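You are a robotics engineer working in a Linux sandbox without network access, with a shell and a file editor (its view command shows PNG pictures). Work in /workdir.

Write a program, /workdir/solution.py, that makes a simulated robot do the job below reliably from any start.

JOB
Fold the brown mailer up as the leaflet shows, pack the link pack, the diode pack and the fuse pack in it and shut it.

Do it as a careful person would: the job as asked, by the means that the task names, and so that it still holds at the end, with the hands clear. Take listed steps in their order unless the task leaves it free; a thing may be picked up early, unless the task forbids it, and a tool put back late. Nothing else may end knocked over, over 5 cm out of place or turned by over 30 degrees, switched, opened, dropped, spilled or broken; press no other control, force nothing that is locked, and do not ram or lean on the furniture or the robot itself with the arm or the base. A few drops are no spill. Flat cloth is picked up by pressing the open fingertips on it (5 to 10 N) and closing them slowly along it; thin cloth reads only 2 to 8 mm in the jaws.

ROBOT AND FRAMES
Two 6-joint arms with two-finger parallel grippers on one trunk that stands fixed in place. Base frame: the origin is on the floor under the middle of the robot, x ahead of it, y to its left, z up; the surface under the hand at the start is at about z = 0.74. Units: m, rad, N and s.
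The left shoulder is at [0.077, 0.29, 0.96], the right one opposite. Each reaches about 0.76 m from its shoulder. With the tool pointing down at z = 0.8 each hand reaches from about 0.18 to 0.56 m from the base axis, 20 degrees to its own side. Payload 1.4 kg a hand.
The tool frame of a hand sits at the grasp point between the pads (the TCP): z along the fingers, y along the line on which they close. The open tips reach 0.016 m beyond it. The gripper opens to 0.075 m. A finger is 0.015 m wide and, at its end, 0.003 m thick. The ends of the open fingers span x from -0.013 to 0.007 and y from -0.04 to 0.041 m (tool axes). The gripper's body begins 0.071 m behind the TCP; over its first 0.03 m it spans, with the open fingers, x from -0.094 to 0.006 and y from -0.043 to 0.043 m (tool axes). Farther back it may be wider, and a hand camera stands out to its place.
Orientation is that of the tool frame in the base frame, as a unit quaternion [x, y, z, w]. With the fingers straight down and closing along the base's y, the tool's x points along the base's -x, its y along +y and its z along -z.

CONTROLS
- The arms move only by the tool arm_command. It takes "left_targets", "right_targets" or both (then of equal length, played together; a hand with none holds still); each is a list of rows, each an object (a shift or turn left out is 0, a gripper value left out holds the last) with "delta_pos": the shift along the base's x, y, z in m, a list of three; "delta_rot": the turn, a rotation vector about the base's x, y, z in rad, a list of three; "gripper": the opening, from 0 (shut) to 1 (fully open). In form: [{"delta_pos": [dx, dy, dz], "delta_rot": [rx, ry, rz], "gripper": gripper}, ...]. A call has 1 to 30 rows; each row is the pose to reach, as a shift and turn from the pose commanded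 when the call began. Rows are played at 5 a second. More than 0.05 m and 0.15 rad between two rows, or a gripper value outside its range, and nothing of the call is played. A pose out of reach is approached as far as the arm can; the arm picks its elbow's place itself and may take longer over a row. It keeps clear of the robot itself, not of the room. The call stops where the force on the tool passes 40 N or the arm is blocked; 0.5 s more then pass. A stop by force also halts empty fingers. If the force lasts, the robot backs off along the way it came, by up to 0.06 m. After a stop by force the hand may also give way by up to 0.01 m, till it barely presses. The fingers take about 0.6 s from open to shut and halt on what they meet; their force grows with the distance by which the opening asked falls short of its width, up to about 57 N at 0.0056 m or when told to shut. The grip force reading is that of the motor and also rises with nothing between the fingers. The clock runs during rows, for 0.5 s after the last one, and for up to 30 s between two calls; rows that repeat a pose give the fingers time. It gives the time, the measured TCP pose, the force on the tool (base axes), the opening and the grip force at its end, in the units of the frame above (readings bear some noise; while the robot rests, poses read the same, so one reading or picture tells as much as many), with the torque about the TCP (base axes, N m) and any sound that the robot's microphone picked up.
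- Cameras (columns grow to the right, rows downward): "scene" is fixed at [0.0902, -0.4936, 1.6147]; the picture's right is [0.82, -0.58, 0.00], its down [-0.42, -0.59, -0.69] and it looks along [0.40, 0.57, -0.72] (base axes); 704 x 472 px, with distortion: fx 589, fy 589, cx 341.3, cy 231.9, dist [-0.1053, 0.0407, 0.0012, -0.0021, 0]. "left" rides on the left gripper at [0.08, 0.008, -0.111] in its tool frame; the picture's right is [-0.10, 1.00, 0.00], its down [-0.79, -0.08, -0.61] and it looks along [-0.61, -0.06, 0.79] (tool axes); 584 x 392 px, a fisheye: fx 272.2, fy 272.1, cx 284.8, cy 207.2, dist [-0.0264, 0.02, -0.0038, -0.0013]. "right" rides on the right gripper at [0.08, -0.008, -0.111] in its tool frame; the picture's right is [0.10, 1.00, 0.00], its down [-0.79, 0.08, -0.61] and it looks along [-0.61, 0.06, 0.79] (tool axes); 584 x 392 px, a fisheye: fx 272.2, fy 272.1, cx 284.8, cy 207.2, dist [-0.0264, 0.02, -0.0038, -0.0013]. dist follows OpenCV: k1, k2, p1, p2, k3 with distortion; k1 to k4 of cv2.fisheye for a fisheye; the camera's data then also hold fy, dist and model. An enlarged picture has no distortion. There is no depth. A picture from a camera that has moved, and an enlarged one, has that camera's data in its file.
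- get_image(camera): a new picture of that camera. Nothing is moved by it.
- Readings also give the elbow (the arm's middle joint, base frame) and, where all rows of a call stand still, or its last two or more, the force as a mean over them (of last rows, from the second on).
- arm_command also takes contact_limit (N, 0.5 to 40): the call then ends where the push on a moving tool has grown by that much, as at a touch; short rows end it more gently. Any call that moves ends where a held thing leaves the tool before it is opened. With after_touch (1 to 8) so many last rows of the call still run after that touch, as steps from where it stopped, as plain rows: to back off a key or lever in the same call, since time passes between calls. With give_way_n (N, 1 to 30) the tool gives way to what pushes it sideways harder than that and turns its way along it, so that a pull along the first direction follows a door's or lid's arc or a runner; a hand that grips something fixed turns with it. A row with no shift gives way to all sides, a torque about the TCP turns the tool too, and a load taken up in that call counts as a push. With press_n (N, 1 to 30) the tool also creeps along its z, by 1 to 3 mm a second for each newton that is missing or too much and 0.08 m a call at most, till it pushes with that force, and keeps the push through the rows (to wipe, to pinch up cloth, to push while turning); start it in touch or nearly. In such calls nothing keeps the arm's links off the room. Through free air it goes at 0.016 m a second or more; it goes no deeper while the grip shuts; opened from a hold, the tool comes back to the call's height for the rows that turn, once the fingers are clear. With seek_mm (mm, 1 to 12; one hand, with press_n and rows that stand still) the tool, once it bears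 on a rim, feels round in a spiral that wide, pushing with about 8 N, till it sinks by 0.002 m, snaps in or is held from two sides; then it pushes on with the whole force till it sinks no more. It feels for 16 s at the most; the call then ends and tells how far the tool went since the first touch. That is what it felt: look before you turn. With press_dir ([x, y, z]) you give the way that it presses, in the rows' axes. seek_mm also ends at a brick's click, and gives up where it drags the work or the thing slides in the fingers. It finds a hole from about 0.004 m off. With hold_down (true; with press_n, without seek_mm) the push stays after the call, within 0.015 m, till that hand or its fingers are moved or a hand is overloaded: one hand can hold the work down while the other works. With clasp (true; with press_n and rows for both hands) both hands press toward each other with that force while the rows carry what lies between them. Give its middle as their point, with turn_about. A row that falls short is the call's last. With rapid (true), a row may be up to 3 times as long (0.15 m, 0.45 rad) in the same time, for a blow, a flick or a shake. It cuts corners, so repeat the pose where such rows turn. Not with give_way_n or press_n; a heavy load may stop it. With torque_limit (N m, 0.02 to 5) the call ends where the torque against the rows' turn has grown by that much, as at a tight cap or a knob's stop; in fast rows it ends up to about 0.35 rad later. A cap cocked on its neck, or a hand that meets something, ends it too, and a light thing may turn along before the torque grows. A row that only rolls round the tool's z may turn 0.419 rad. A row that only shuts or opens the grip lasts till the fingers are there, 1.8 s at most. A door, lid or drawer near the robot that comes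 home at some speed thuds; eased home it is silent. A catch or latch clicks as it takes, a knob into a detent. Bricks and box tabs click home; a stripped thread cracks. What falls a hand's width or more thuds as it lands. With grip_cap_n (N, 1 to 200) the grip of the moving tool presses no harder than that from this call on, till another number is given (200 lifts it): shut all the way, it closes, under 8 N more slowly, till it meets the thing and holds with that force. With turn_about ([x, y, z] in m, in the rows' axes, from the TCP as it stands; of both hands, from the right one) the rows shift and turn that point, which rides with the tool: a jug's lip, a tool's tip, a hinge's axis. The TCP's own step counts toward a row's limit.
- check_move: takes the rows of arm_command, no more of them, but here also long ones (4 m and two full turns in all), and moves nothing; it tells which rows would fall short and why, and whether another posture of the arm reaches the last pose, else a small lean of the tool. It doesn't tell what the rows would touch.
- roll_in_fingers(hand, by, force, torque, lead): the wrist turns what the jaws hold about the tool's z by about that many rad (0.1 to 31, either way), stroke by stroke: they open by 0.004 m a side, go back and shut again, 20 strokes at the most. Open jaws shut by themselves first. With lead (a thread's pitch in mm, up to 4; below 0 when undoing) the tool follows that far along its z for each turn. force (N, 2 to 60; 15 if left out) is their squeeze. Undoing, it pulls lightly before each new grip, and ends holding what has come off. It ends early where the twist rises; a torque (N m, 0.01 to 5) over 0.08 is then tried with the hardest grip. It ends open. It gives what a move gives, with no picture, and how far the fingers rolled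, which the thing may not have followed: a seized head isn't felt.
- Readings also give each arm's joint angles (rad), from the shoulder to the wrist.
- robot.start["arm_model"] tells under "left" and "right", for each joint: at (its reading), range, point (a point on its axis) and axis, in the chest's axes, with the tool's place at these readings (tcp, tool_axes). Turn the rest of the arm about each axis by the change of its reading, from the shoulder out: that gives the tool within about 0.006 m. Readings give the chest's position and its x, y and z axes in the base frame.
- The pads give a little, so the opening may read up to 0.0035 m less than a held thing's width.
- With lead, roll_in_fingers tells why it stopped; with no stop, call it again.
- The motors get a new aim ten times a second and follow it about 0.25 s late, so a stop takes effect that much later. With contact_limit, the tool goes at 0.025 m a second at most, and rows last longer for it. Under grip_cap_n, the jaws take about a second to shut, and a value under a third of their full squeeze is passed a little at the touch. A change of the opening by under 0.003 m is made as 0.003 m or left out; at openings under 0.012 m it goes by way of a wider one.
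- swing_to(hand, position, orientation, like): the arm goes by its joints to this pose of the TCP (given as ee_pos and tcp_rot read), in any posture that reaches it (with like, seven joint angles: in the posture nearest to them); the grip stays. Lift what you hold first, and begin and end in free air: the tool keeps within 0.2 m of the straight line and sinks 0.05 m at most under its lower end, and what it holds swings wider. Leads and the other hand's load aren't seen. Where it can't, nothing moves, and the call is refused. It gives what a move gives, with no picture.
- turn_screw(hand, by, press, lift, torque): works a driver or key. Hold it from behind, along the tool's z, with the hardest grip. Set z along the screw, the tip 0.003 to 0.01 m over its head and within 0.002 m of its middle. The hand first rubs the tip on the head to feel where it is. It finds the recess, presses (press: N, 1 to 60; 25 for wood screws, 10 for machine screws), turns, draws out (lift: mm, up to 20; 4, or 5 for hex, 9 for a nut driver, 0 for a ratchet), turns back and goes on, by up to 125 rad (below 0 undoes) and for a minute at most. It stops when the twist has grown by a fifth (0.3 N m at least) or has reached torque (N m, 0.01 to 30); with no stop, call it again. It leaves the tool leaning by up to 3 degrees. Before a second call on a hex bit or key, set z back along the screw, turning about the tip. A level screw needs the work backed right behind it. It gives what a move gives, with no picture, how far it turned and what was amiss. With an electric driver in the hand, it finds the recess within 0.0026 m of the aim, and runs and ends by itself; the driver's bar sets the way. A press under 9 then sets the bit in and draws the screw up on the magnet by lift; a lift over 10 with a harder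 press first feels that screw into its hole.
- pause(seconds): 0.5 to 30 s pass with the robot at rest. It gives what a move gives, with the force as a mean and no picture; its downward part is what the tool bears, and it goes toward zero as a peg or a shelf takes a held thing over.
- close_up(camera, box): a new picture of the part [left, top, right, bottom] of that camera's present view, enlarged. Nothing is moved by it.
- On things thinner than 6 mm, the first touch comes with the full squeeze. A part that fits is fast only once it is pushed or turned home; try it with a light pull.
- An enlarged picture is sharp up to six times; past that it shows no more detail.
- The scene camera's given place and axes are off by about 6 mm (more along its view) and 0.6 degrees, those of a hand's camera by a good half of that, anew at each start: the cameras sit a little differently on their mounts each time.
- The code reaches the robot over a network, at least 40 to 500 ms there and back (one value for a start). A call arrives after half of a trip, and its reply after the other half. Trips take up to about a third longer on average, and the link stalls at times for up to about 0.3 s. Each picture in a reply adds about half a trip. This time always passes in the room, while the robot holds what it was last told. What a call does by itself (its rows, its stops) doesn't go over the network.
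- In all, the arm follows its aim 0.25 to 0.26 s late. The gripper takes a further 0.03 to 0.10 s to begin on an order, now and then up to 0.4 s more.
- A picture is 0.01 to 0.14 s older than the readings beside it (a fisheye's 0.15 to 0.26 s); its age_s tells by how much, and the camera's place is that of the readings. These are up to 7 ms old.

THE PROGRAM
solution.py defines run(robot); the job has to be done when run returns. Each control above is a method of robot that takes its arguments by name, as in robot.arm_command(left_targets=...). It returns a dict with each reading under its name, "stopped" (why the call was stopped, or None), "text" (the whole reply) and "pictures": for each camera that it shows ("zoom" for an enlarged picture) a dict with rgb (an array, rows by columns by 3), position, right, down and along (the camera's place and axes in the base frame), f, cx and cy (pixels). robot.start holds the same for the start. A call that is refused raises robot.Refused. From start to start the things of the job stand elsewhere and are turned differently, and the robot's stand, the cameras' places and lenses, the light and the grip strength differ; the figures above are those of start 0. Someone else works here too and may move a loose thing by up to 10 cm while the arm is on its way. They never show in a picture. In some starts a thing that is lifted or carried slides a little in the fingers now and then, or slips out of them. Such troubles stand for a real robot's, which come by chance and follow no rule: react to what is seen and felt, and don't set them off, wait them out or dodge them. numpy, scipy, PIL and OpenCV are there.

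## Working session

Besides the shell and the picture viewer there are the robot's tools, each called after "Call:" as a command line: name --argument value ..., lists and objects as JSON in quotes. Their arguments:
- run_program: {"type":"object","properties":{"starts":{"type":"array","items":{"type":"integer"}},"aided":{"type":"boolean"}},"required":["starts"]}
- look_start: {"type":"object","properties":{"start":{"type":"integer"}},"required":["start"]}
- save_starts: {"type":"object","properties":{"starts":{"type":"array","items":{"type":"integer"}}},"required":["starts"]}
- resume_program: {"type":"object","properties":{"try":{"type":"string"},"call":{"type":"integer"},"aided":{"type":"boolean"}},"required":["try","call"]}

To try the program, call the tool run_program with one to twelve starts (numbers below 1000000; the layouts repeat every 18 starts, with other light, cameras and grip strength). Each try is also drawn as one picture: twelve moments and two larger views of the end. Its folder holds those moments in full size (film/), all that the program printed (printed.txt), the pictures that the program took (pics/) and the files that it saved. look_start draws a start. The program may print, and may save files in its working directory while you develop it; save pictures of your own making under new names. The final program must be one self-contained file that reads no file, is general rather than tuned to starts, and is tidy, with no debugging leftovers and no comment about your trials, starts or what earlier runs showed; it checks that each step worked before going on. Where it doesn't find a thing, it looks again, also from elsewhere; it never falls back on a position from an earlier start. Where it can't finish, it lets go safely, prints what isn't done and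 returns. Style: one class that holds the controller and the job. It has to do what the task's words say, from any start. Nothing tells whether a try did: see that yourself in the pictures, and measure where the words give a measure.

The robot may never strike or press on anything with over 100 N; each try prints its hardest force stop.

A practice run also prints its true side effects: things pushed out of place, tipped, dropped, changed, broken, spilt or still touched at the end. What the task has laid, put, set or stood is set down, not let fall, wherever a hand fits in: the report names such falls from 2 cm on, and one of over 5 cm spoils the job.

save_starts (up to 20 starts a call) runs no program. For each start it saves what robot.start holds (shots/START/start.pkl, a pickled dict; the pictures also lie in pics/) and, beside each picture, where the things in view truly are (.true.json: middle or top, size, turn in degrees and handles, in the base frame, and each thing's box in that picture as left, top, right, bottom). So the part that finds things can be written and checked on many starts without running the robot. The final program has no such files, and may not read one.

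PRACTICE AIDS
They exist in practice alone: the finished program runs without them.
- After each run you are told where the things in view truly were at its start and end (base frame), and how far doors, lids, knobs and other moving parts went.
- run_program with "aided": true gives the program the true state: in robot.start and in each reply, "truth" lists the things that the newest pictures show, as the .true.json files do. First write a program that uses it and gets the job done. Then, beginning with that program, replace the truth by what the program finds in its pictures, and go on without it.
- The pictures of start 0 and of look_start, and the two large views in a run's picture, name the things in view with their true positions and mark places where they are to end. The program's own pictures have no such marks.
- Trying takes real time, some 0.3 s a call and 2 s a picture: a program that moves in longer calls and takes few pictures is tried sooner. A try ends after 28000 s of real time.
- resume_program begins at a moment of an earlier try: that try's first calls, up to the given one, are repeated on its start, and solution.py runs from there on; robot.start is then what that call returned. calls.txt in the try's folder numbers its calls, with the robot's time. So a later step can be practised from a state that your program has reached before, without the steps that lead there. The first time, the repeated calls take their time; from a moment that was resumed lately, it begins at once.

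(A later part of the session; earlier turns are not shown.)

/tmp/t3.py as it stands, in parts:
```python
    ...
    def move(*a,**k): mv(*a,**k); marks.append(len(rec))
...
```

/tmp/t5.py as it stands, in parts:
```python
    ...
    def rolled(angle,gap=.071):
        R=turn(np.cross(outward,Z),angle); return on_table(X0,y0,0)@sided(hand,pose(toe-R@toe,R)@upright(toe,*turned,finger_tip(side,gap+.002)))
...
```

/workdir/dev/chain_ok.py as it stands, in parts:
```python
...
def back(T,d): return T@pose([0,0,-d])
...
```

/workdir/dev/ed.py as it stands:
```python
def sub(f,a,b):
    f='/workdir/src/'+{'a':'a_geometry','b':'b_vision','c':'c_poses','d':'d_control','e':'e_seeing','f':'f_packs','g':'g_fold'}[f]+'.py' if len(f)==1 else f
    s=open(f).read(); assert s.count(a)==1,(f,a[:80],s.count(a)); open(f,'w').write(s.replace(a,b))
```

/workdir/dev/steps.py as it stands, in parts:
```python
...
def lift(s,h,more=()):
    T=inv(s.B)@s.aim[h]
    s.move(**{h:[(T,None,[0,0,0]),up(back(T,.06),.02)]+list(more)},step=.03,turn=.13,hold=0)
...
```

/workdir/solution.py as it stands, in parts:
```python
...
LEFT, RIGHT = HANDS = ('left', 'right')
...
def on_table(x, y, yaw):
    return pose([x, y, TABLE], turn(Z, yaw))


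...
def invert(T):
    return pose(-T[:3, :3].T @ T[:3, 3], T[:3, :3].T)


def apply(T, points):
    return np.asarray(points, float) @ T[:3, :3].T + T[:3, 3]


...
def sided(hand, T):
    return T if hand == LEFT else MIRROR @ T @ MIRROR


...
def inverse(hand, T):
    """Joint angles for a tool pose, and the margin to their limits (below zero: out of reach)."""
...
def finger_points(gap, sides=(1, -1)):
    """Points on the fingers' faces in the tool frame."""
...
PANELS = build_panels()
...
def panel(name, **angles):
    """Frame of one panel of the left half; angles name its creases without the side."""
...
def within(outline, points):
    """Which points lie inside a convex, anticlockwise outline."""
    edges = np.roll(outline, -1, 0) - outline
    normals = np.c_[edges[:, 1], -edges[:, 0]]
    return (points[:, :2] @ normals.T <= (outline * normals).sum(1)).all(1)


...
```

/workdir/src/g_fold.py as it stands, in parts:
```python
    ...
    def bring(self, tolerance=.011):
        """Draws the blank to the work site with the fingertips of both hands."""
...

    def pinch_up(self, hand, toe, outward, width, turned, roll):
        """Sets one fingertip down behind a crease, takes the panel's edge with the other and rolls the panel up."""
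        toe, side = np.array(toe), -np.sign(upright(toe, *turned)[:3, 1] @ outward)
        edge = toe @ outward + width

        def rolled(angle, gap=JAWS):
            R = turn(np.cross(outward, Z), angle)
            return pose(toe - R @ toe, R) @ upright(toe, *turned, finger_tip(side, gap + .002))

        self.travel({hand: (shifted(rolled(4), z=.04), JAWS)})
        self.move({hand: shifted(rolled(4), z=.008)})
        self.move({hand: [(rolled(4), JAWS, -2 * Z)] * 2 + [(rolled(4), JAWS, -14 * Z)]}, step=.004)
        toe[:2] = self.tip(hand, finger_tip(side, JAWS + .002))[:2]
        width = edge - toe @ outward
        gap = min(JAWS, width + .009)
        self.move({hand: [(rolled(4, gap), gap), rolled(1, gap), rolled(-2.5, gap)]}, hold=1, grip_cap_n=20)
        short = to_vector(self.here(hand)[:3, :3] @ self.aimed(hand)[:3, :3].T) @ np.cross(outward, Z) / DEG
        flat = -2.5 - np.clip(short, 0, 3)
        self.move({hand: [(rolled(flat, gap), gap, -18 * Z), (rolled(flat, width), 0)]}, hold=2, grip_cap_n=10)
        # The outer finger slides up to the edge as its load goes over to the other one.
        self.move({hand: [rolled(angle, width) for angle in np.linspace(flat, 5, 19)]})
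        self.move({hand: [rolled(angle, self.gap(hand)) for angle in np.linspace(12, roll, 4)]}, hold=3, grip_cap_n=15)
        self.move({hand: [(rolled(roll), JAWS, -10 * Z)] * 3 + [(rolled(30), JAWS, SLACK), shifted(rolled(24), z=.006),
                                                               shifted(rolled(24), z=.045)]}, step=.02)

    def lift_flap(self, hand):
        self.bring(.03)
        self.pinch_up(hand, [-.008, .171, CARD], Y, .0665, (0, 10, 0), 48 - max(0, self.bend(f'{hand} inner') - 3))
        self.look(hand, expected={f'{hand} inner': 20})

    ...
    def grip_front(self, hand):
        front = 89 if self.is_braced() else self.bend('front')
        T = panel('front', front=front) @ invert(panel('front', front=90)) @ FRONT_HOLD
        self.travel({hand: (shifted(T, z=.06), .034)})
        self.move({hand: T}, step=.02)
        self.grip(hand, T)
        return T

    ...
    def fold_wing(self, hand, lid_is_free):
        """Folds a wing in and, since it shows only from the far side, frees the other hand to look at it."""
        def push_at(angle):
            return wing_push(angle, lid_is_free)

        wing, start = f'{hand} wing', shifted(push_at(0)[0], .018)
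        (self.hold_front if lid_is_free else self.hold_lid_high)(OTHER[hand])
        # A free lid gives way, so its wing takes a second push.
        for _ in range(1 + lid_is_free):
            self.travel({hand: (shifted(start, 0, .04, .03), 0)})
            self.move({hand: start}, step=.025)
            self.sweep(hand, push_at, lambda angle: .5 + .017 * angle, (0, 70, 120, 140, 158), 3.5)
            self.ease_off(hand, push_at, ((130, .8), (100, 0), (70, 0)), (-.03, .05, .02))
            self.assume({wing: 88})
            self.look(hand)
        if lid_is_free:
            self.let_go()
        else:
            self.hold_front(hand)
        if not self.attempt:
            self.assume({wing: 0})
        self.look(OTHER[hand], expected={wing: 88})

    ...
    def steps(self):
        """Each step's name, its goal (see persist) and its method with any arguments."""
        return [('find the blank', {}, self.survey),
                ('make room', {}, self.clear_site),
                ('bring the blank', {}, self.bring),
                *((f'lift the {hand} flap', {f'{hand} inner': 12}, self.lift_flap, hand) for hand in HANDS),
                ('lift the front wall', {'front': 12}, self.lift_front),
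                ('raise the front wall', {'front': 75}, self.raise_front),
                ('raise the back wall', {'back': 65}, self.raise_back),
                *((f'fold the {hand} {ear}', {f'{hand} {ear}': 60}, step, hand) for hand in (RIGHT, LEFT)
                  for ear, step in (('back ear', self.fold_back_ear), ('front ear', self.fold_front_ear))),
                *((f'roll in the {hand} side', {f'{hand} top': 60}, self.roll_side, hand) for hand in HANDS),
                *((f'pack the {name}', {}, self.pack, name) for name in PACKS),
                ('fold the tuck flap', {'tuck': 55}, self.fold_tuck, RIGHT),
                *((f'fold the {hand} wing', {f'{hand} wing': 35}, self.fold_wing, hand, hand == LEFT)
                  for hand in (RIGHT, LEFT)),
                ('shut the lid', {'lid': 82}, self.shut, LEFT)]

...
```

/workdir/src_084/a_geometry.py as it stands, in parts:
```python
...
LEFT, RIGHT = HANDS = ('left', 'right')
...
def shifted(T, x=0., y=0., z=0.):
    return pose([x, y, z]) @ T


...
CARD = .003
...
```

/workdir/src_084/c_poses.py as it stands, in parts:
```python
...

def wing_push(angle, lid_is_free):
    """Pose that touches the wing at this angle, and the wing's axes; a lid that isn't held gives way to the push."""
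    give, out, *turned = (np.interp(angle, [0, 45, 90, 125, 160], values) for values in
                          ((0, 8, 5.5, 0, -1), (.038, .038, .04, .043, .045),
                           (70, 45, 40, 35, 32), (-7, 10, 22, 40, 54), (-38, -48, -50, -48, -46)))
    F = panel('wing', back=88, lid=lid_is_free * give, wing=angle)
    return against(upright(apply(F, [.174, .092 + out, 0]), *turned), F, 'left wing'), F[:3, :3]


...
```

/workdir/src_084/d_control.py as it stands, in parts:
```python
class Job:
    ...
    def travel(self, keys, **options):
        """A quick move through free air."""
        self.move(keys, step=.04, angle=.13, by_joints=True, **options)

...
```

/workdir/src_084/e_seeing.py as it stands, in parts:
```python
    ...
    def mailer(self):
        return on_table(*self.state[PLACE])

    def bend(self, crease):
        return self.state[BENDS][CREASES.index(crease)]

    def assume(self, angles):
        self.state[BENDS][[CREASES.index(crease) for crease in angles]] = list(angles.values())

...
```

```bash
cd /workdir; cat src/a_geometry.py; cat /tmp/t5.py
```

```text
"""Folds the brown mailer, packs the link, diode and fuse packs in it and shuts it.

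Lengths are in metres and angles in degrees, joint angles in radians. The mailer's frame lies on the table under the
middle of its floor, with x toward the lid and y to the left. Hand poses in it are written as for the left hand and
are mirrored for the right one, so y always points to the hand's own side.
"""
import re

import cv2
import numpy as np
from scipy.ndimage import map_coordinates
from scipy.spatial.transform import Rotation

DEG = np.pi / 180
X, Y, Z = np.eye(3)
TABLE = 0.74
LEFT, RIGHT = HANDS = ('left', 'right')
SIGN = {LEFT: 1, RIGHT: -1}
OTHER = {LEFT: RIGHT, RIGHT: LEFT}
MIRROR = np.diag([1., -1, 1, 1])
SHOULDER = {hand: np.array([.06, .3 * k, .96]) for hand, k in SIGN.items()}

# The arms: joint ranges, servo stiffness, friction band, backlash and sag under load, from shoulder to wrist.
HOME = np.array([0, 0, np.pi / 2, np.pi / 2, np.pi / 2, 0])
LOWEST = np.array([-2.583, -1.5359, .0349, -1.5359, .0349, -2.0595])
HIGHEST = np.array([3.019, 2.0595, 3.0543, 1.5359, 3.1067, 2.0595])
SERVO = np.array([80., 80, 80, 10, 10, 10])
FRICTION = np.array([.006, .028, .015, .014, .015, .014])
BIAS = np.array([0, .004, .002, .001, 0, 0])
BACKLASH = np.array([.0033, .0012, 0, .002, .0014, .0008])
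SAG = np.array([0, .0009, .001, .008, .005, 0])
DOWN = np.diag([-1., 1, -1])
TIP = np.array([.001, 0, .016])
WRIST = np.array([-.044, 0, -.1663])
CAMERA = np.array([.09, 0, -.12])
JAWS = .075


def turn(axis, degrees):
    """Rotation matrix about a unit axis."""
    cross = np.array([[0, -axis[2], axis[1]], [axis[2], 0, -axis[0]], [-axis[1], axis[0], 0]])
    return np.eye(3) + np.sin(degrees * DEG) * cross + (1 - np.cos(degrees * DEG)) * cross @ cross


def from_vector(vector):
    return Rotation.from_rotvec(vector).as_matrix()


def to_vector(matrix):
    return Rotation.from_matrix(matrix).as_rotvec()


def unit(vectors):
    return vectors / (np.linalg.norm(vectors, axis=-1, keepdims=True) + 1e-12)


def pose(position, rotation=np.eye(3)):
    T = np.eye(4)
    T[:3, :3], T[:3, 3] = rotation, position
    return T


def on_table(x, y, yaw):
    return pose([x, y, TABLE], turn(Z, yaw))


def place_of(T):
    """x, y and yaw of a frame that lies on the table."""
    return np.array([T[0, 3], T[1, 3], np.arctan2(T[1, 0], T[0, 0]) / DEG])


def invert(T):
    return pose(-T[:3, :3].T @ T[:3, 3], T[:3, :3].T)


def apply(T, points):
    return np.asarray(points, float) @ T[:3, :3].T + T[:3, 3]


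def blend(A, B, share):
    rotation = from_vector(share * to_vector(B[:3, :3] @ A[:3, :3].T)) @ A[:3, :3]
    return pose(A[:3, 3] + share * (B[:3, 3] - A[:3, 3]), rotation)


def steps_between(A, B, step, angle):
    """How many steps of the given length and angle (rad) lead from A to B."""
    return max(np.linalg.norm(B[:3, 3] - A[:3, 3]) / step, np.linalg.norm(to_vector(B[:3, :3] @ A[:3, :3].T)) / angle)


def moved_alike(T, A, B):
    """A pose, shifted and turned as much as it takes to get from A to B."""
    return pose(T[:3, 3] + B[:3, 3] - A[:3, 3], B[:3, :3] @ A[:3, :3].T @ T[:3, :3])


def shifted(T, x=0., y=0., z=0.):
    return pose([x, y, z]) @ T


def backed(T, distance):
    return T @ pose([0, 0, -distance])


def sided(hand, T):
    return T if hand == LEFT else MIRROR @ T @ MIRROR


def forward(hand, joints):
    """Tool pose, points on the joints' axes and those axes, in the base frame."""
    k = SIGN[hand]
    points = np.array([[.06, 0, -.0409], [.08, 0, 0], [.08, 0, .264], [.325, 0, .324], [.3645, 0, .25],
                       [.325, 0, .2146], [.281, 0, .0837]]) + SHOULDER[hand] * [0, 1, 1]
    axes = np.array([-k * Z, Y, Y, Y, k * X, k * Z])
    rotation = DOWN
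    for i in range(6):
        R = turn(axes[i], (joints[i] - HOME[i]) / DEG)
        points[i + 1:] = (points[i + 1:] - points[i]) @ R.T + points[i]
        axes[i + 1:] = axes[i + 1:] @ R.T
        rotation = R @ rotation
    return pose(points[6], rotation), points[:6], axes


def inverse(hand, T):
    """Joint angles for a tool pose, and the margin to their limits (below zero: out of reach)."""
    k = SIGN[hand]
    wrist = apply(T, WRIST) - SHOULDER[hand]
    azimuth = np.arctan2(wrist[1], wrist[0])
    R = turn(Z, -azimuth / DEG) @ T[:3, :3] @ DOWN
    pitch = np.arctan2(R[0, 2], R[2, 2])
    out, up = np.hypot(wrist[0], wrist[1]) + .074 * np.sin(pitch) - .02, wrist[2] + .074 * np.cos(pitch)
    upper, lower = .264, np.hypot(.245, .06)
    stretch = (out ** 2 + up ** 2 - upper ** 2 - lower ** 2) / (2 * upper * lower)
    bend = np.arccos(np.clip(stretch, -1, 1))
    shoulder = np.arctan2(out, up) - np.arctan2(lower * np.sin(bend), upper + lower * np.cos(bend))
    elbow = bend + np.arctan2(.06, .245)
    joints = np.array([-k * azimuth, shoulder, elbow, pitch - shoulder - elbow + np.pi,
                       np.pi / 2 - k * np.arcsin(np.clip(R[1, 2], -1, 1)), k * np.arctan2(R[1, 0], R[1, 1])])
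    return np.clip(joints, LOWEST, HIGHEST), min((joints - LOWEST).min(), (HIGHEST - joints).min(), 1 - stretch)


def nearest_joints(hand, T):
    """Joint angles for a tool pose; where the wrist is at a limit, the tool leans and the fingertips keep their place."""
    joints, margin = inverse(hand, T)
    for _ in range(5 if margin < .05 else 0):
        joints = np.clip(joints, LOWEST + .05, HIGHEST - .05)
        near, points, axes = forward(hand, joints)
        levers = np.cross(axes, apply(near, TIP) - points)[:3]
        joints[:3] += np.linalg.solve(levers @ levers.T + 1e-4 * np.eye(3), levers @ (T - near)[:3] @ np.r_[TIP, 1])
    return joints


def sag(T, points, axes):
    """How far the arm's own weight bends each joint."""
    masses = [(1.2, (points[1] + points[2]) / 2, 2), (1., (points[2] + points[3]) / 2, 3), (.4, points[3], 3),
              (.4, points[4], 4), (.35, points[5], 5), (.5, apply(T, [-.044, 0, -.09]), 6)]
    torque = np.zeros(6)
    for mass, centre, carriers in masses:
        torque[:carriers] -= 9.81 * mass * np.cross(axes, centre - points)[:carriers, 2]
    return SAG * torque


def off_deck(T, gap):
    """A pose, moved ahead as far as it takes to keep the fingers' roots off the robot's deck."""
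    roots = apply(T, [[x, side * (gap / 2 + .026), z] for x in (.007, -.094) for side in (1, -1) for z in (-.052, -.066)])
    return shifted(T, max(0, np.minimum(.1665 - roots[:, 0], .9 - roots[:, 2]).max()))


def finger_tip(side, gap):
    """The tip of one finger in the tool frame."""
    return TIP + side * gap / 2 * Y


def upright(point, yaw=0., lean_x=0., lean_y=0., at=TIP):
    """Tool pose with the tool point `at` on `point` and the fingers leaning toward x and y."""
    R = from_vector(np.array([lean_y, -lean_x, 0]) * DEG) @ turn(Z, yaw) @ DOWN
    return pose(point - R @ at, R)


def astride(point, lean_x, lean_y, at=TIP):
    """Like upright, with the jaws closing square to x."""
    R = turn(X, lean_y) @ turn(Y, -lean_x) @ DOWN
    return pose(point - R @ at, R)


def face_grip(frame, x, y, heading):
    """Tool pose that holds a panel by its faces, with the tips at x, y of the flat blank."""
    along = turn(Z, heading) @ X
    R = np.c_[np.cross(-Z, along), -Z, along]
    return frame @ pose([x, y, CARD / 2] - R @ TIP, R)


def finger_points(gap, sides=(1, -1)):
    """Points on the fingers' faces in the tool frame."""
    z = np.linspace(.016, -.052, 35)
    levels = [-.052, -.035, -.01, .016]
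    back, thick = np.interp(z, levels, [-.085, -.05, -.027, -.005]), np.interp(z, levels, [.026, .018, .007, .003])
    return np.vstack([np.c_[.007 + u * (back - .007), side * (gap / 2 + v * thick), z]
                      for side in sides for u in np.linspace(0, 1, 5) for v in (0, 1)])


def build_panels():
    """The blank's panels: parent, a point on the crease, the crease's direction and the outline."""
    def both(half):
        return half + [(x, -y) for x, y in half[::-1]]

    ear = [(59.5, 100), (119, 100), (117.5, 126), (103, 152.5), (64, 152.5), (59.5, 148)]
    wing = [(123, 92), (223, 92), (204, 147), (168, 147), (145, 131), (130, 115), (124, 100)]
    tuck = [(288.5, 67.5), (285.8, 77.5), (278.5, 84.8), (268.5, 87.5), (230.5, 87.5)]
    panels = {'floor': (None, (0, 0), Z, both([(56.5, 103), (-56.5, 103)])),
              'front': ('floor', (-56.5, 0), Y, both([(-56.5, 100), (-121.5, 100)])),
              'back': ('floor', (56.5, 0), -Y, both([(121.8, 100), (56.5, 100)])),
              'lid': ('back', (121.8, 0), -Y, both([(230.5, 92), (121.8, 92)])),
              'tuck': ('lid', (230.5, 0), -Y, both(tuck))}
    for hand, k in SIGN.items():
        for name, parent, crease, outline in (
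                ('front ear', 'front', 100, [(-x, y) for x, y in ear[::-1]]),
                ('back ear', 'back', 100, ear),
                ('outer', 'floor', 103.2, [(-57.5, 103.2), (57.5, 103.2), (57.5, 168.3), (-57.5, 168.3)]),
                ('top', f'{hand} outer', 168.3, [(-54, 168.3), (54, 168.3), (54, 175), (-54, 175)]),
                ('inner', f'{hand} top', 175, [(-54, 175), (54, 175), (51, 237.5), (-51, 237.5)]),
                ('wing', 'lid', 92, wing)):
            panels[f'{hand} {name}'] = (parent, (0, k * crease), k * X, [(x, k * y) for x, y in outline[::k]])
    return {name: (parent, np.r_[np.array(point) / 1000, CARD / 2], axis, np.array(outline) / 1000)
            for name, (parent, point, axis, outline) in panels.items()}


CARD = .003
PANELS = build_panels()
CREASES = list(PANELS)[1:]


def panel_frames(angles):
    """Where each panel is, in the mailer's frame, with its creases bent by these angles."""
    frames = {None: np.eye(4)}
    for name, (parent, point, axis, _) in PANELS.items():
        R = turn(axis, angles.get(name, 0))
        frames[name] = frames[parent] @ pose(point - R @ point, R)
    return frames


def panel(name, **angles):
    """Frame of one panel of the left half; angles name its creases without the side."""
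    def full(short):
        short = short.replace('_', ' ')
        return short if short in PANELS else f'left {short}'

    return panel_frames({full(crease): angle for crease, angle in angles.items()})[full(name)]


def within(outline, points):
    """Which points lie inside a convex, anticlockwise outline."""
    edges = np.roll(outline, -1, 0) - outline
    normals = np.c_[edges[:, 1], -edges[:, 0]]
    return (points[:, :2] @ normals.T <= (outline * normals).sum(1)).all(1)


def against(T, frame, name, gap=0., sides=(1, -1)):
    """Moves a tool pose along a panel's normal until the fingers just touch its outer face."""
    points = apply(invert(frame) @ T, finger_points(gap, sides))
    return pose(-frame[:3, 2] * points[within(PANELS[name][3], points), 2].max()) @ T


import pickle,glob,numpy as np
ns={}; exec(''.join(open(f).read() for f in sorted(glob.glob('/workdir/src/*.py'))),ns); globals().update(ns)
np.set_printoptions(precision=1,suppress=True,linewidth=200)
hand=RIGHT
def case(X0,lean,flat,force,y0=.09,guard=off_deck,fx=0,extra=.010):
    toe=np.array([-.052,.06,CARD]); outward=-X; turned=(-90,0,lean); side=-np.sign(upright(toe,*turned)[:3,1]@outward)
    def rolled(angle,gap=.071):
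        R=turn(np.cross(outward,Z),angle); return on_table(X0,y0,0)@sided(hand,pose(toe-R@toe,R)@upright(toe,*turned,finger_tip(side,gap+.002)))
    q=inverse(hand,rolled(flat))[0]; T,P,A=forward(hand,q); w=np.r_[fx,0,-force,0,0,0]
    tq=np.cross(A,apply(T,TIP)-P)@w[:3]; qc=np.clip(q+tq/SERVO-sag(T,P,A),LOWEST+.01,HIGHEST-.01); Tc=forward(hand,qc)[0]
    Tg=shifted(guard(shifted(Tc,-extra),.074),extra); qg=inverse(hand,Tg)[0]
    qa=inverse(hand,rolled(-1.1))[0]; T,P,A=forward(hand,qa); pts=sorted([apply(T,finger_tip(k,.073)) for k in (1,-1)],key=lambda p:p[0])
    Jo,Jt=(np.cross(A,p-P) for p in pts); C=np.c_[Jt,Jo[:,2]]; d=qg+sag(T,P,A)-qa
    F=np.linalg.solve(C.T@(C/SERVO[:,None]),C.T@d)
    return f'shift {1000*(Tg[0,3]-Tc[0,3]):4.1f} toe{-F[:3]} outer {-F[3]:5.1f}'
for X0 in (.375,.345,.34,.335,.33):
    for lean in (-20,-12):
        print(X0,lean,' | '.join(f'{flat} '+case(X0,lean,flat,18) for flat in (-2.5,-5.5,-8.5)))
for f in (18,14,11): print(f,case(.333,-20,-4,f),'|',case(.333,-12,-4,f))
```

```bash
cd /workdir; python3 /tmp/t5.py; grep -n "site" src/f_packs.py | head -40; sed -n 1,75p src/f_packs.py
```

```text
0.375 -20 -2.5 shift  0.0 toe[ 3.   0.2 -1.9] outer  20.0 | -5.5 shift  0.0 toe[  9.3   0.4 -24.7] outer  43.4 | -8.5 shift  0.0 toe[ 15.4   0.4 -46.8] outer  66.8
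0.375 -12 -2.5 shift  0.0 toe[ 3.2  0.1 -2.4] outer  20.8 | -5.5 shift  0.0 toe[  9.8   0.1 -26.4] outer  45.9 | -8.5 shift  0.0 toe[ 16.2   0.1 -49.8] outer  70.9
0.345 -20 -2.5 shift  8.6 toe[-2.5 -0.  13.9] outer   5.5 | -5.5 shift 14.0 toe[ 0.2 -0.   1.4] outer  19.4 | -8.5 shift 20.5 toe[ 2.  -0.2 -8.4] outer  31.5
0.345 -12 -2.5 shift  3.3 toe[1.  0.1 3.9] outer  14.7 | -5.5 shift  9.2 toe[ 3.7  0.1 -8.7] outer  28.9 | -8.5 shift 15.6 toe[  5.9   0.1 -19.6] outer  41.8
0.34 -20 -2.5 shift 13.2 toe[-5.5 -0.1 22.1] outer  -2.0 | -5.5 shift 18.5 toe[-2.7 -0.1  9.6] outer  11.9 | -8.5 shift 25.0 toe[-1.  -0.3 -0.1] outer  23.8
0.34 -12 -2.5 shift  7.9 toe[-2.   0.2 12.4] outer   6.5 | -5.5 shift 13.8 toe[ 0.7  0.2 -0.1] outer  20.6 | -8.5 shift 20.2 toe[  2.9   0.2 -11. ] outer  33.6
0.335 -20 -2.5 shift 17.7 toe[-8.4 -0.2 30.2] outer  -9.6 | -5.5 shift 23.0 toe[-5.7 -0.2 17.8] outer   4.4 | -8.5 shift 29.5 toe[-4.  -0.5  8.3] outer  16.2
0.335 -12 -2.5 shift 12.5 toe[-5.   0.2 20.8] outer  -1.6 | -5.5 shift 18.4 toe[-2.3  0.3  8.4] outer  12.4 | -8.5 shift 24.8 toe[-0.2  0.2 -2.4] outer  25.3
0.33 -20 -2.5 shift 22.2 toe[-11.4  -0.3  38.4] outer -17.0 | -5.5 shift 27.5 toe[-8.7 -0.3 26. ] outer  -3.1 | -8.5 shift 34.1 toe[-7.  -0.6 16.6] outer   8.6
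0.33 -12 -2.5 shift 17.1 toe[-8.1  0.3 29.2] outer  -9.7 | -5.5 shift 23.0 toe[-5.4  0.3 17. ] outer   4.2 | -8.5 shift 29.3 toe[-3.3  0.2  6.2] outer  17.0
18 shift 22.2 toe[-8.3 -0.2 27.3] outer  -5.6 | shift 17.2 toe[-4.8  0.3 17.7] outer   2.3
14 shift 16.6 toe[-4.6 -0.3 14.9] outer   2.2 | shift 13.0 toe[-2.1  0.1  7.8] outer   8.2
11 shift 12.9 toe[-2.2 -0.3  6.5] outer   7.2 | shift 10.2 toe[-0.2  0.1  0.8] outer  12.1
25:    def choose_site(self):
35:        self.site = on_table(*min(places, key=cost), 0)
37:    def clear_site(self):
39:        self.choose_site()
40:        way = [place_of(blend(self.mailer(), self.site, share)) for share in np.linspace(0, 1, 8)]
42:        room = np.maximum(self.work_room(*self.site[:2, 3]), drawn(swept))
55:        return LEFT if y > self.site[1, 3] else RIGHT
63:                 and SIGN[hand] * (apply(T, CAMERA)[1] - self.site[1, 3]) > .185]
124:                self.frame = self.site
    # ------------------------------------------------------------------ the table and the packs

    def drag(self, keys, shifts, force, pull):
        """Presses fingertips on a flat thing and, if it is there, draws each of them over the table by its shift."""
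        self.move({hand: [(shifted(T, z=.008), 0), shifted(T, z=.004), (T, 0, -2 * Z), (T, 0, -force * Z)]
                   for hand, T in keys.items()}, step=.015)
        if all(self.tip(hand)[2] > apply(T, TIP)[2] - .007 for hand, T in keys.items()):
            ends = {hand: self.tip(hand) + shifts[hand] for hand in keys}
            pushes = {hand: pull * unit(shifts[hand]) - force * Z for hand in keys}
            self.move({hand: [(T, 0, pushes[hand]), shifted(T, *shifts[hand])] for hand, T in keys.items()}, step=.008)
            for _ in range(2):
                self.move({hand: shifted(self.aimed(hand), *np.clip(ends[hand] - self.tip(hand), -.015, .015)[:2])
                           for hand in keys}, step=.008)
        self.move({hand: [(self.here(hand), 0, SLACK), shifted(self.here(hand), z=.06)] for hand in keys},
                  step=.015, hold=3)

    def pack_cells(self, *names):
        packs = [self.packs[name] for name in names if self.packs[name]]
        return drawn([placed([footprint(size)], *place)[0] for *place, size in packs])

    def work_room(self, x, y):
        """The cells that the blank and the fingers need for folding at this place."""
        return drawn(placed([*BLANK, FLAP_ROOM, FORK_ROOM], x, y, 0) + placed([FLAP_ROOM], TRAY_X, y, 0))

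    def choose_site(self):
        """Picks the place for folding: in easy reach of both arms and clear of other things."""
        obstacles, packs = self.obstacles * (GRID[..., 0] > .25), self.pack_cells(*PACKS)

        def cost(place):
            room = self.work_room(*place)
            crowded = (obstacles * np.maximum(room, drawn(placed([ELBOW_ROOM], *place, 0)))).sum()
            return crowded + .05 * (packs * room).sum() + 200 * np.linalg.norm(np.subtract(place, (.375, .055)))

        places = [(x, y) for x in np.arange(.34, .381, .004) for y in np.arange(.01, .091, .005)]
        self.site = on_table(*min(places, key=cost), 0)

    def clear_site(self):
        """Slides the packs out of the blank's way and the fingers'."""
        self.choose_site()
        way = [place_of(blend(self.mailer(), self.site, share)) for share in np.linspace(0, 1, 8)]
        swept = [outline for place in way for outline in placed(BLANK, *place)] + placed([BEHIND_LID], *way[-1])
        room = np.maximum(self.work_room(*self.site[:2, 3]), drawn(swept))
        for _ in range(7):
            for name in PACKS:
                self.search(name)
            crowding = {name: (self.pack_cells(name) * room).sum() for name in PACKS}
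            plans = [(*self.plan_slide(name, room), name) for name in PACKS if crowding[name] > 3]
            plans = [plan for plan in plans if plan[1] is not None]
            if not plans:
                return
            _, way, name = min(plans, key=lambda plan: plan[0])
            self.slide(name, *way)

    def hand_for(self, y):
        return LEFT if y > self.site[1, 3] else RIGHT

    def grasp(self, pack):
        """A base-frame pose in which the hand on its side can take a pack by its long sides, or None."""
        x, y, yaw, _ = pack
        hand = self.hand_for(y)
        poses = [on_table(x, y, yaw + flip) @ upright([.003, 0, .007], 0, 33) for flip in (0, 180)]
        poses = [T for T in poses if self.reachable(hand, T) and self.reachable(hand, shifted(T, z=.07))
                 and SIGN[hand] * (apply(T, CAMERA)[1] - self.site[1, 3]) > .185]
        return max(poses, key=lambda T: inverse(hand, T)[1], default=None)

    def plan_slide(self, name, room):
        """Cost and way (hand, fingertip pose, shift) of the best slide of a pack off these cells and into reach."""
        x, y, yaw, size = self.packs[name]
        hand = self.hand_for(y)
        mailer = BLANK if self.bend('back') < 45 else [footprint((.15, .24))]
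        others = self.pack_cells(*set(PACKS) - {name}) + drawn(placed(mailer, *self.state[PLACE]))
        shape = stamp(placed([footprint(size, .005)], 0, 0, yaw))
        bumps = covered(self.obstacles + .3 * others, shape)
        shifts = square_grid(.2, .008).reshape(-1, 2)
        paths = on_grid(bumps, np.linspace(0, 1, 25)[:, None, None] * shifts + [x, y])
```

```bash
cd /workdir; cat > /tmp/e85.py <<'EOF'
exec(open('/workdir/dev/ed.py').read())
sub('g', '''    def pinch_up(self, hand, toe, outward, width, turned, roll):''',
 '''    def pinch_up(self, hand, toe, outward, width, turned, roll, force=18., dip=2.5):''')
sub('g', '''        self.move({hand: [(rolled(4, gap), gap), rolled(1, gap), rolled(-2.5, gap)]}, hold=1, grip_cap_n=20)''',
 '''        self.move({hand: [(rolled(4, gap), gap), rolled(1, gap), rolled(-dip, gap)]}, hold=1, grip_cap_n=20)''')
sub('g', '''        flat = -2.5 - np.clip(short, 0, 3)
        self.move({hand: [(rolled(flat, gap), gap, -18 * Z), (rolled(flat, width), 0)]}, hold=2, grip_cap_n=10)''',
 '''        flat = -dip - np.clip(short, 0, 3)
        self.move({hand: [(rolled(flat, gap), gap, -force * Z), (rolled(flat, width), 0)]}, hold=2, grip_cap_n=10)''')
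sub('g', '''        self.bring(.03)
        self.pinch_up(RIGHT, [-.052, .06, CARD], -X, .069, (-90, 0, -20), 44)
''', '''        self.bring(.03 if self.attempt < 2 else .005)
        # Close to the robot's deck there is less room to lean and press, and the outer finger tends to lift.
        lean, force = (np.interp(self.mailer()[0, 3], [.336, .35], values) for values in ((-12, -20), (15, 18)))
        self.pinch_up(RIGHT, [-.052, .06, CARD], -X, .069, (-90, 0, lean), 44, force, 2.5 + self.attempt)
''')
sub('c', '''def wing_push(angle, lid_is_free):''', '''def wing_push(angle, lid_is_free, deeper):''')
sub('c', '''(.038, .038, .04, .043, .045),''', '''(.035, .035, .0375, .042, .045),''')
sub('c', '''[.174, .092 + out, 0]''', '''[.174, .092 + out - deeper, 0]''')
sub('g', '''            return wing_push(angle, lid_is_free)''', '''            return wing_push(angle, lid_is_free, .003 * min(2, self.attempt))''')
sub('g', '''        if not self.attempt:
            self.assume({wing: 0})''', '''        if self.attempt < 2:
            self.assume({wing: 0})''')
sub('g', '''{f'{hand} wing': 35}''', '''{f'{hand} wing': 60}''')
sub('g', '''        self.travel({hand: (shifted(T, z=.06), .034)})
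        self.move({hand: T}, step=.02)
''', '''        # A free lid may lean over the wall. Met from the front, it only swings back.
        is_in_the_way = not self.holder and self.bend('tuck') > 45
        self.travel({hand: (shifted(T, -.03 * is_in_the_way, 0, .06), .034)})
        self.move({hand: [shifted(T, z=.04), T]}, step=.02)
''')
EOF
python3 /tmp/e85.py; diff -r src src_084; cat dev/ed.py
```

```text
diff -r src/c_poses.py src_084/c_poses.py
131c131
< def wing_push(angle, lid_is_free, deeper):
---
> def wing_push(angle, lid_is_free):
134c134
<                           ((0, 8, 5.5, 0, -1), (.035, .035, .0375, .042, .045),
---
>                           ((0, 8, 5.5, 0, -1), (.038, .038, .04, .043, .045),
137c137
<     return against(upright(apply(F, [.174, .092 + out - deeper, 0]), *turned), F, 'left wing'), F[:3, :3]
---
>     return against(upright(apply(F, [.174, .092 + out, 0]), *turned), F, 'left wing'), F[:3, :3]
diff -r src/g_fold.py src_084/g_fold.py
50c50
<     def pinch_up(self, hand, toe, outward, width, turned, roll, force=18., dip=2.5):
---
>     def pinch_up(self, hand, toe, outward, width, turned, roll):
65c65
<         self.move({hand: [(rolled(4, gap), gap), rolled(1, gap), rolled(-dip, gap)]}, hold=1, grip_cap_n=20)
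---
>         self.move({hand: [(rolled(4, gap), gap), rolled(1, gap), rolled(-2.5, gap)]}, hold=1, grip_cap_n=20)
67,68c67,68
<         flat = -dip - np.clip(short, 0, 3)
<         self.move({hand: [(rolled(flat, gap), gap, -force * Z), (rolled(flat, width), 0)]}, hold=2, grip_cap_n=10)
---
>         flat = -2.5 - np.clip(short, 0, 3)
>         self.move({hand: [(rolled(flat, gap), gap, -18 * Z), (rolled(flat, width), 0)]}, hold=2, grip_cap_n=10)
81,84c81,82
<         self.bring(.03 if self.attempt < 2 else .005)
<         # Close to the robot's deck there is less room to lean and press, and the outer finger tends to lift.
<         lean, force = (np.interp(self.mailer()[0, 3], [.336, .35], values) for values in ((-12, -20), (15, 18)))
<         self.pinch_up(RIGHT, [-.052, .06, CARD], -X, .069, (-90, 0, lean), 44, force, 2.5 + self.attempt)
---
>         self.bring(.03)
>         self.pinch_up(RIGHT, [-.052, .06, CARD], -X, .069, (-90, 0, -20), 44)
413,416c411,412
<         # A free lid may lean over the wall. Met from the front, it only swings back.
<         is_in_the_way = not self.holder and self.bend('tuck') > 45
<         self.travel({hand: (shifted(T, -.03 * is_in_the_way, 0, .06), .034)})
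<         self.move({hand: [shifted(T, z=.04), T]}, step=.02)
---
>         self.travel({hand: (shifted(T, z=.06), .034)})
>         self.move({hand: T}, step=.02)
443c439
<             return wing_push(angle, lid_is_free, .003 * min(2, self.attempt))
---
>             return wing_push(angle, lid_is_free)
459c455
<         if self.attempt < 2:
---
>         if not self.attempt:
555c551
<                 *((f'fold the {hand} wing', {f'{hand} wing': 60}, self.fold_wing, hand, hand == LEFT)
---
>                 *((f'fold the {hand} wing', {f'{hand} wing': 35}, self.fold_wing, hand, hand == LEFT)
def sub(f,a,b):
    f='/workdir/src/'+{'a':'a_geometry','b':'b_vision','c':'c_poses','d':'d_control','e':'e_seeing','f':'f_packs','g':'g_fold'}[f]+'.py' if len(f)==1 else f
    s=open(f).read(); assert s.count(a)==1,(f,a[:80],s.count(a)); open(f,'w').write(s.replace(a,b))
```

```bash
cd /workdir; cat src/*.py > solution.py; cat > /tmp/t6.py <<'EOF'
import glob,numpy as np
ns={}; exec(''.join(open(f).read() for f in sorted(glob.glob('/workdir/src/*.py'))),ns); globals().update(ns)
np.set_printoptions(precision=3,suppress=True,linewidth=200)
for hand,free in ((RIGHT,False),(LEFT,True)):
  for y0 in (.02,.09):
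    for d in (0,.006):
        print(hand,y0,d,[round(inverse(hand,on_table(.4,y0,0)@sided(hand,wing_push(a,free,d)[0]))[1],2) for a in (0,35,70,95,120,140,158)])
for d in (-.003,0,.006):
    for a in (0,35,70,95,120,140,158):
        T,ax=wing_push(a,False,d); F=panel('wing',back=88,wing=a); P=apply(invert(F)@T,finger_points(0.))
        ins=within(PANELS['left wing'][3],P); i=np.argmax(np.where(ins,P[:,2],-1))
        L=apply(invert(panel('lid',back=88))@T,finger_points(0.)); inl=within(PANELS['lid'][3],L)
        print(d,a,'contact',P[i],'lid clearance',np.abs(L[inl,2]-.0015).min().round(4) if inl.any() else None)
EOF
python3 /tmp/t6.py; (time python3 dev/dry3.py 5 2>&1 | tail -15)
```

```text
right 0.02 0 [np.float64(0.51), np.float64(0.76), np.float64(0.76), np.float64(0.79), np.float64(0.62), np.float64(0.56), np.float64(0.46)]
right 0.02 0.006 [np.float64(0.52), np.float64(0.76), np.float64(0.76), np.float64(0.82), np.float64(0.64), np.float64(0.57), np.float64(0.47)]
right 0.09 0 [np.float64(0.52), np.float64(0.76), np.float64(0.76), np.float64(0.73), np.float64(0.73), np.float64(0.68), np.float64(0.53)]
right 0.09 0.006 [np.float64(0.51), np.float64(0.75), np.float64(0.76), np.float64(0.73), np.float64(0.74), np.float64(0.68), np.float64(0.53)]
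left 0.02 0 [np.float64(0.43), np.float64(0.74), np.float64(0.71), np.float64(0.75), np.float64(0.59), np.float64(0.52), np.float64(0.46)]
left 0.02 0.006 [np.float64(0.44), np.float64(0.74), np.float64(0.71), np.float64(0.75), np.float64(0.61), np.float64(0.53), np.float64(0.46)]
left 0.09 0 [np.float64(0.27), np.float64(0.7), np.float64(0.65), np.float64(0.64), np.float64(0.6), np.float64(0.5), np.float64(0.45)]
left 0.09 0.006 [np.float64(0.29), np.float64(0.71), np.float64(0.65), np.float64(0.64), np.float64(0.63), np.float64(0.51), np.float64(0.46)]
-0.003 0 contact [ 0.2    0.147 -0.   ] lid clearance None
-0.003 35 contact [0.175 0.132 0.   ] lid clearance None
-0.003 70 contact [ 0.178  0.133 -0.   ] lid clearance None
-0.003 95 contact [ 0.177  0.137 -0.   ] lid clearance 0.0427
-0.003 120 contact [ 0.176  0.142 -0.   ] lid clearance 0.0325
-0.003 140 contact [0.178 0.133 0.   ] lid clearance 0.0276
-0.003 158 contact [ 0.178  0.136 -0.   ] lid clearance 0.0178
0 0 contact [ 0.203  0.147 -0.   ] lid clearance None
0 35 contact [0.175 0.129 0.   ] lid clearance None
0 70 contact [ 0.178  0.13  -0.   ] lid clearance None
0 95 contact [ 0.177  0.134 -0.   ] lid clearance 0.0397
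0 120 contact [ 0.176  0.139 -0.   ] lid clearance 0.0302
0 140 contact [ 0.178  0.13  -0.   ] lid clearance 0.0257
0 158 contact [ 0.178  0.133 -0.   ] lid clearance 0.0167
0.006 0 contact [0.204 0.142 0.   ] lid clearance None
0.006 35 contact [ 0.175  0.123 -0.   ] lid clearance None
0.006 70 contact [ 0.178  0.124 -0.   ] lid clearance None
0.006 95 contact [0.177 0.128 0.   ] lid clearance 0.0337
0.006 120 contact [ 0.176  0.133 -0.   ] lid clearance 0.0253
0.006 140 contact [0.178 0.124 0.   ] lid clearance 0.0218
0.006 158 contact [ 0.178  0.127 -0.   ] lid clearance 0.0144
  slide diode pack [ 0.58 -0.18 30.  ] [ 0.016 -0.024] right lean 20
  slide link pack [ 0.4 -0.2 27. ] [ 0.    -0.048] right lean 10
  site [0.348 0.09 ]
  !! bring the blank call 20 deck right -11.6 
  !! bring the blank call 21 deck right -11.5 
  !! fold the right back ear call 79 table right -3.54 row 0/6
  slide fuse pack [ 0.56  0.37 45.  ] [0.    0.008] left lean 20
t 721 calls 279
real	0m21.068s
user	0m21.043s
sys	0m0.081s
```

```bash
cd /workdir; cp -r src src_085; cat src/*.py > solution.py; python3 -c "import solution"; awk 'length>125' solution.py | wc -l
```

```text
0
```

Call:
run_program --starts '[147,149,156,157,158,159,160,161,163,165,167,168]'

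```text
start 147: the program ran to its end; ended at 797 s after 391 calls; force stops 0; side effects: none; picture: runs/085_start147/film.png
truly, at the start (base frame, m): brown mailer middle [0.341, 0.039, 0.741], turned -76.0 degrees; link pack middle [0.271, -0.219, 0.748], turned 149.0 degrees; brown mailer inside top [0.345, 0.04, 0.743], turned -76.0 degrees; diode pack middle [0.598, -0.239, 0.748], turned 1.0 degrees; fuse pack middle [0.443, 0.302, 0.748], turned -44.0 degrees; brown mailer left back ear middle [0.395, 0.181, 0.741], turned to 0.0 degrees (shut 90.0, open 0.0); brown mailer right inner wall middle [0.392, -0.162, 0.741], turned to 0.0 degrees (shut 90.0, open 0.0); brown mailer left outer wall middle [0.308, 0.17, 0.741], turned to -0.0 degrees (shut 90.0, open 0.0); brown mailer right wall top middle [0.383, -0.128, 0.741], turned to 0.0 degrees (shut 90.0, open 0.0); brown mailer left wall top middle [0.299, 0.205, 0.741], turned to 0.0 degrees (shut 90.0, open 0.0); brown mailer right outer wall middle [0.374, -0.093, 0.741], turned to -0.0 degrees (shut 90.0, open 0.0); brown mailer right front ear middle [0.287, -0.104, 0.741], turned to -0.0 degrees (shut 90.0, open 0.0); brown mailer left inner wall middle [0.29, 0.239, 0.741], turned to 0.0 degrees (shut 90.0, open 0.0); four-stud strip middle [0.33, -0.3, 0.745], turned -3.0 degrees; brown mailer back wall middle [0.427, 0.06, 0.741], turned to -0.0 degrees (shut 90.0, open 0.0); brown mailer left lid wing middle [0.484, 0.194, 0.741], turned to 0.0 degrees (shut 90.0, open 0.0)
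truly, at the end (base frame, m): brown mailer right wall top middle [0.392, -0.05, 0.807], turned to 89.5 degrees (shut 90.0, open 0.0); brown mailer left wall top middle [0.383, 0.15, 0.807], turned to 89.0 degrees (shut 90.0, open 0.0); brown mailer right outer wall middle [0.392, -0.053, 0.774], turned to 89.6 degrees (shut 90.0, open 0.0); brown mailer left outer wall middle [0.383, 0.153, 0.774], turned to 89.6 degrees (shut 90.0, open 0.0); brown mailer right inner wall middle [0.392, -0.046, 0.775], turned to 89.9 degrees (shut 90.0, open 0.0); brown mailer right lid wing middle [0.393, -0.041, 0.78], turned to 93.0 degrees (shut 90.0, open 0.0); brown mailer left inner wall middle [0.383, 0.146, 0.775], turned to 90.3 degrees (shut 90.0, open 0.0); brown mailer left lid wing middle [0.384, 0.141, 0.78], turned to 92.9 degrees (shut 90.0, open 0.0); four-stud strip middle [0.33, -0.3, 0.745], turned -3.0 degrees; brown mailer lid middle [0.388, 0.05, 0.804], turned to 91.2 degrees (shut 90.0, open 0.0); brown mailer front wall middle [0.331, 0.047, 0.774], turned to 89.2 degrees (shut 90.0, open 0.0); three-stud strip middle [0.35, -0.35, 0.745], turned 1.0 degrees; brown mailer back wall middle [0.443, 0.053, 0.774], turned to 91.2 degrees (shut 90.0, open 0.0); five-stud strip middle [0.5, -0.315, 0.745], turned 2.0 degrees; two-stud strip middle [0.31, -0.405, 0.745], turned -5.0 degrees; orange riser middle [0.4, -0.4, 0.745], turned -86.0 degrees
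truly, parts that move: brown mailer left back ear turns from 90 (shut) to 0 (open) degrees: 0 at the start, 0 to 154.9 on the way, 89.5 at the end; brown mailer right inner wall turns from 90 (shut) to 0 (open) degrees: 0 at the start, 0 to 135.6 on the way, 89.9 at the end; brown mailer left outer wall turns from 90 (shut) to 0 (open) degrees: -0 at the start, -0.1 to 90.4 on the way, 89.6 at the end; brown mailer right wall top turns from 90 (shut) to 0 (open) degrees: 0 at the start, -0.8 to 90.4 on the way, 89.5 at the end; brown mailer left wall top turns from 90 (shut) to 0 (open) degrees: 0 at the start, -0.5 to 91 on the way, 89 at the end; brown mailer right outer wall turns from 90 (shut) to 0 (open) degrees: -0 at the start, -0.1 to 90.5 on the way, 89.6 at the end; brown mailer right front ear turns from 90 (shut) to 0 (open) degrees: -0 at the start, -27.1 to 150.2 on the way, 89.5 at the end; brown mailer left inner wall turns from 90 (shut) to 0 (open) degrees: 0 at the start, 0 to 135 on the way, 90.3 at the end

start 149: the program ran to its end; ended at 383 s after 179 calls; force stops 0; side effects: none; picture: runs/085_start149/film.png
truly, at the start (base frame, m): brown mailer middle [0.335, 0.168, 0.741], turned -119.0 degrees; link pack middle [0.397, -0.195, 0.748], turned 27.0 degrees; brown mailer inside top [0.338, 0.166, 0.743], turned -119.0 degrees; diode pack middle [0.577, -0.182, 0.748], turned 30.0 degrees; fuse pack middle [0.563, 0.372, 0.748], turned 45.0 degrees; brown mailer front wall middle [0.257, 0.211, 0.741], turned to 0.0 degrees (shut 90.0, open 0.0); brown mailer right inner wall middle [0.234, -0.013, 0.741], turned to 0.0 degrees (shut 90.0, open 0.0); brown mailer left outer wall middle [0.401, 0.287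, 0.741], turned to -0.0 degrees (shut 90.0, open 0.0); brown mailer right wall top middle [0.251, 0.018, 0.741], turned to 0.0 degrees (shut 90.0, open 0.0); brown mailer back wall middle [0.413, 0.125, 0.741], turned to -0.0 degrees (shut 90.0, open 0.0); brown mailer left front ear middle [0.319, 0.32, 0.741], turned to -0.0 degrees (shut 90.0, open 0.0); brown mailer right outer wall middle [0.269, 0.049, 0.741], turned to -0.0 degrees (shut 90.0, open 0.0); brown mailer right back ear middle [0.351, 0.016, 0.741], turned to 0.0 degrees (shut 90.0, open 0.0); brown mailer left back ear middle [0.472, 0.234, 0.741], turned to 0.0 degrees (shut 90.0, open 0.0); brown mailer left wall top middle [0.419, 0.318, 0.741], turned to 0.0 degrees (shut 90.0, open 0.0); brown mailer right front ear middle [0.197, 0.102, 0.741], turned to -0.0 degrees (shut 90.0, open 0.0)
truly, at the end (base frame, m): brown mailer middle [0.337, 0.095, 0.742], turned -90.0 degrees; link pack middle [0.413, -0.215, 0.748], turned 27.0 degrees; brown mailer inside top [0.341, 0.095, 0.743], turned -90.0 degrees; diode pack middle [0.585, -0.195, 0.748], turned 30.0 degrees; fuse pack middle [0.563, 0.372, 0.748], turned 45.0 degrees; brown mailer right inner wall middle [0.335, -0.111, 0.753], turned to 20.4 degrees (shut 90.0, open 0.0); brown mailer left inner wall middle [0.338, 0.3, 0.753], turned to 20.5 degrees (shut 90.0, open 0.0); brown mailer left front ear middle [0.252, 0.22, 0.752], turned to 0.0 degrees (shut 90.0, open 0.0); brown mailer left wall top middle [0.338, 0.266, 0.742], turned to -0.1 degrees (shut 90.0, open 0.0); brown mailer right wall top middle [0.335, -0.077, 0.742], turned to -0.6 degrees (shut 90.0, open 0.0); brown mailer right front ear middle [0.25, -0.03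, 0.752], turned to 0.0 degrees (shut 90.0, open 0.0); brown mailer left outer wall middle [0.338, 0.231, 0.742], turned to 0.1 degrees (shut 90.0, open 0.0); brown mailer right outer wall middle [0.335, -0.041, 0.742], turned to 0.3 degrees (shut 90.0, open 0.0); four-stud strip middle [0.28, -0.25, 0.745], turned -3.0 degrees; brown mailer right back ear middle [0.423, -0.031, 0.742], turned to 0.2 degrees (shut 90.0, open 0.0); brown mailer left back ear middle [0.425, 0.219, 0.742], turned to 0.1 degrees (shut 90.0, open 0.0)
truly, parts that move: brown mailer front wall turns from 90 (shut) to 0 (open) degrees: 0 at the start, 0 to 45 on the way, 18.8 at the end; brown mailer right inner wall turns from 90 (shut) to 0 (open) degrees: 0 at the start, 0 to 49 on the way, 20.4 at the end; brown mailer left outer wall turns from 90 (shut) to 0 (open) degrees: -0 at the start, -0.1 to 0.1 on the way, 0.1 at the end; brown mailer right wall top turns from 90 (shut) to 0 (open) degrees: 0 at the start, -0.7 to 0.7 on the way, -0.6 at the end; brown mailer back wall turns from 90 (shut) to 0 (open) degrees: -0 at the start, -0.1 to -0 on the way, 0 at the end; brown mailer left front ear turns from 90 (shut) to 0 (open) degrees: -0 at the start, -0 to -0 on the way, 0 at the end; brown mailer right outer wall turns from 90 (shut) to 0 (open) degrees: -0 at the start, -0.1 to 0.4 on the way, 0.3 at the end; brown mailer right back ear turns from 90 (shut) to 0 (open) degrees: 0 at the start, -0.1 to 0.2 on the way, 0.2 at the end
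Setback: the front did not stay folded
Setback: the front did not stay folded
Setback: the front did not stay folded
Setback: the front did not stay folded
Stopped: the front did not stay folded. Not done: raise the front wall, raise the back wall, fold the right back ear, fold the right front ear, fold the left back ear, fold the left front ear, roll in the left side, roll in the right side, pack the link pack, pack the diode pack, pack the fuse pack, fold the tuck flap, fold the right wing, fold the left wing, shut the lid

start 156: the program ran to its end; ended at 922 s after 395 calls; force stops 0; side effects: none; picture: runs/085_start156/film.png
truly, at the start (base frame, m): brown mailer middle [0.374, 0.099, 0.741], turned -86.0 degrees; link pack middle [0.336, -0.191, 0.748], turned 2.0 degrees; brown mailer inside top [0.378, 0.099, 0.743], turned -86.0 degrees; diode pack middle [0.528, -0.128, 0.748], turned -128.0 degrees; fuse pack middle [0.551, 0.324, 0.748], turned -122.0 degrees; brown mailer right front ear middle [0.294, -0.032, 0.741], turned to -0.0 degrees (shut 90.0, open 0.0); brown mailer left outer wall middle [0.365, 0.234, 0.741], turned to -0.0 degrees (shut 90.0, open 0.0); brown mailer right wall top middle [0.385, -0.073, 0.741], turned to 0.0 degrees (shut 90.0, open 0.0); brown mailer left front ear middle [0.278, 0.218, 0.741], turned to -0.0 degrees (shut 90.0, open 0.0); brown mailer right outer wall middle [0.382, -0.037, 0.741], turned to -0.0 degrees (shut 90.0, open 0.0); brown mailer left wall top middle [0.363, 0.27, 0.741], turned to 0.0 degrees (shut 90.0, open 0.0); brown mailer right inner wall middle [0.387, -0.108, 0.741], turned to 0.0 degrees (shut 90.0, open 0.0); brown mailer left inner wall middle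 [0.36, 0.305, 0.741], turned to 0.0 degrees (shut 90.0, open 0.0); brown mailer left back ear middle [0.453, 0.229, 0.741], turned to 0.0 degrees (shut 90.0, open 0.0); brown mailer front wall middle [0.285, 0.093, 0.741], turned to 0.0 degrees (shut 90.0, open 0.0); brown mailer back wall middle [0.463, 0.104, 0.741], turned to -0.0 degrees (shut 90.0, open 0.0)
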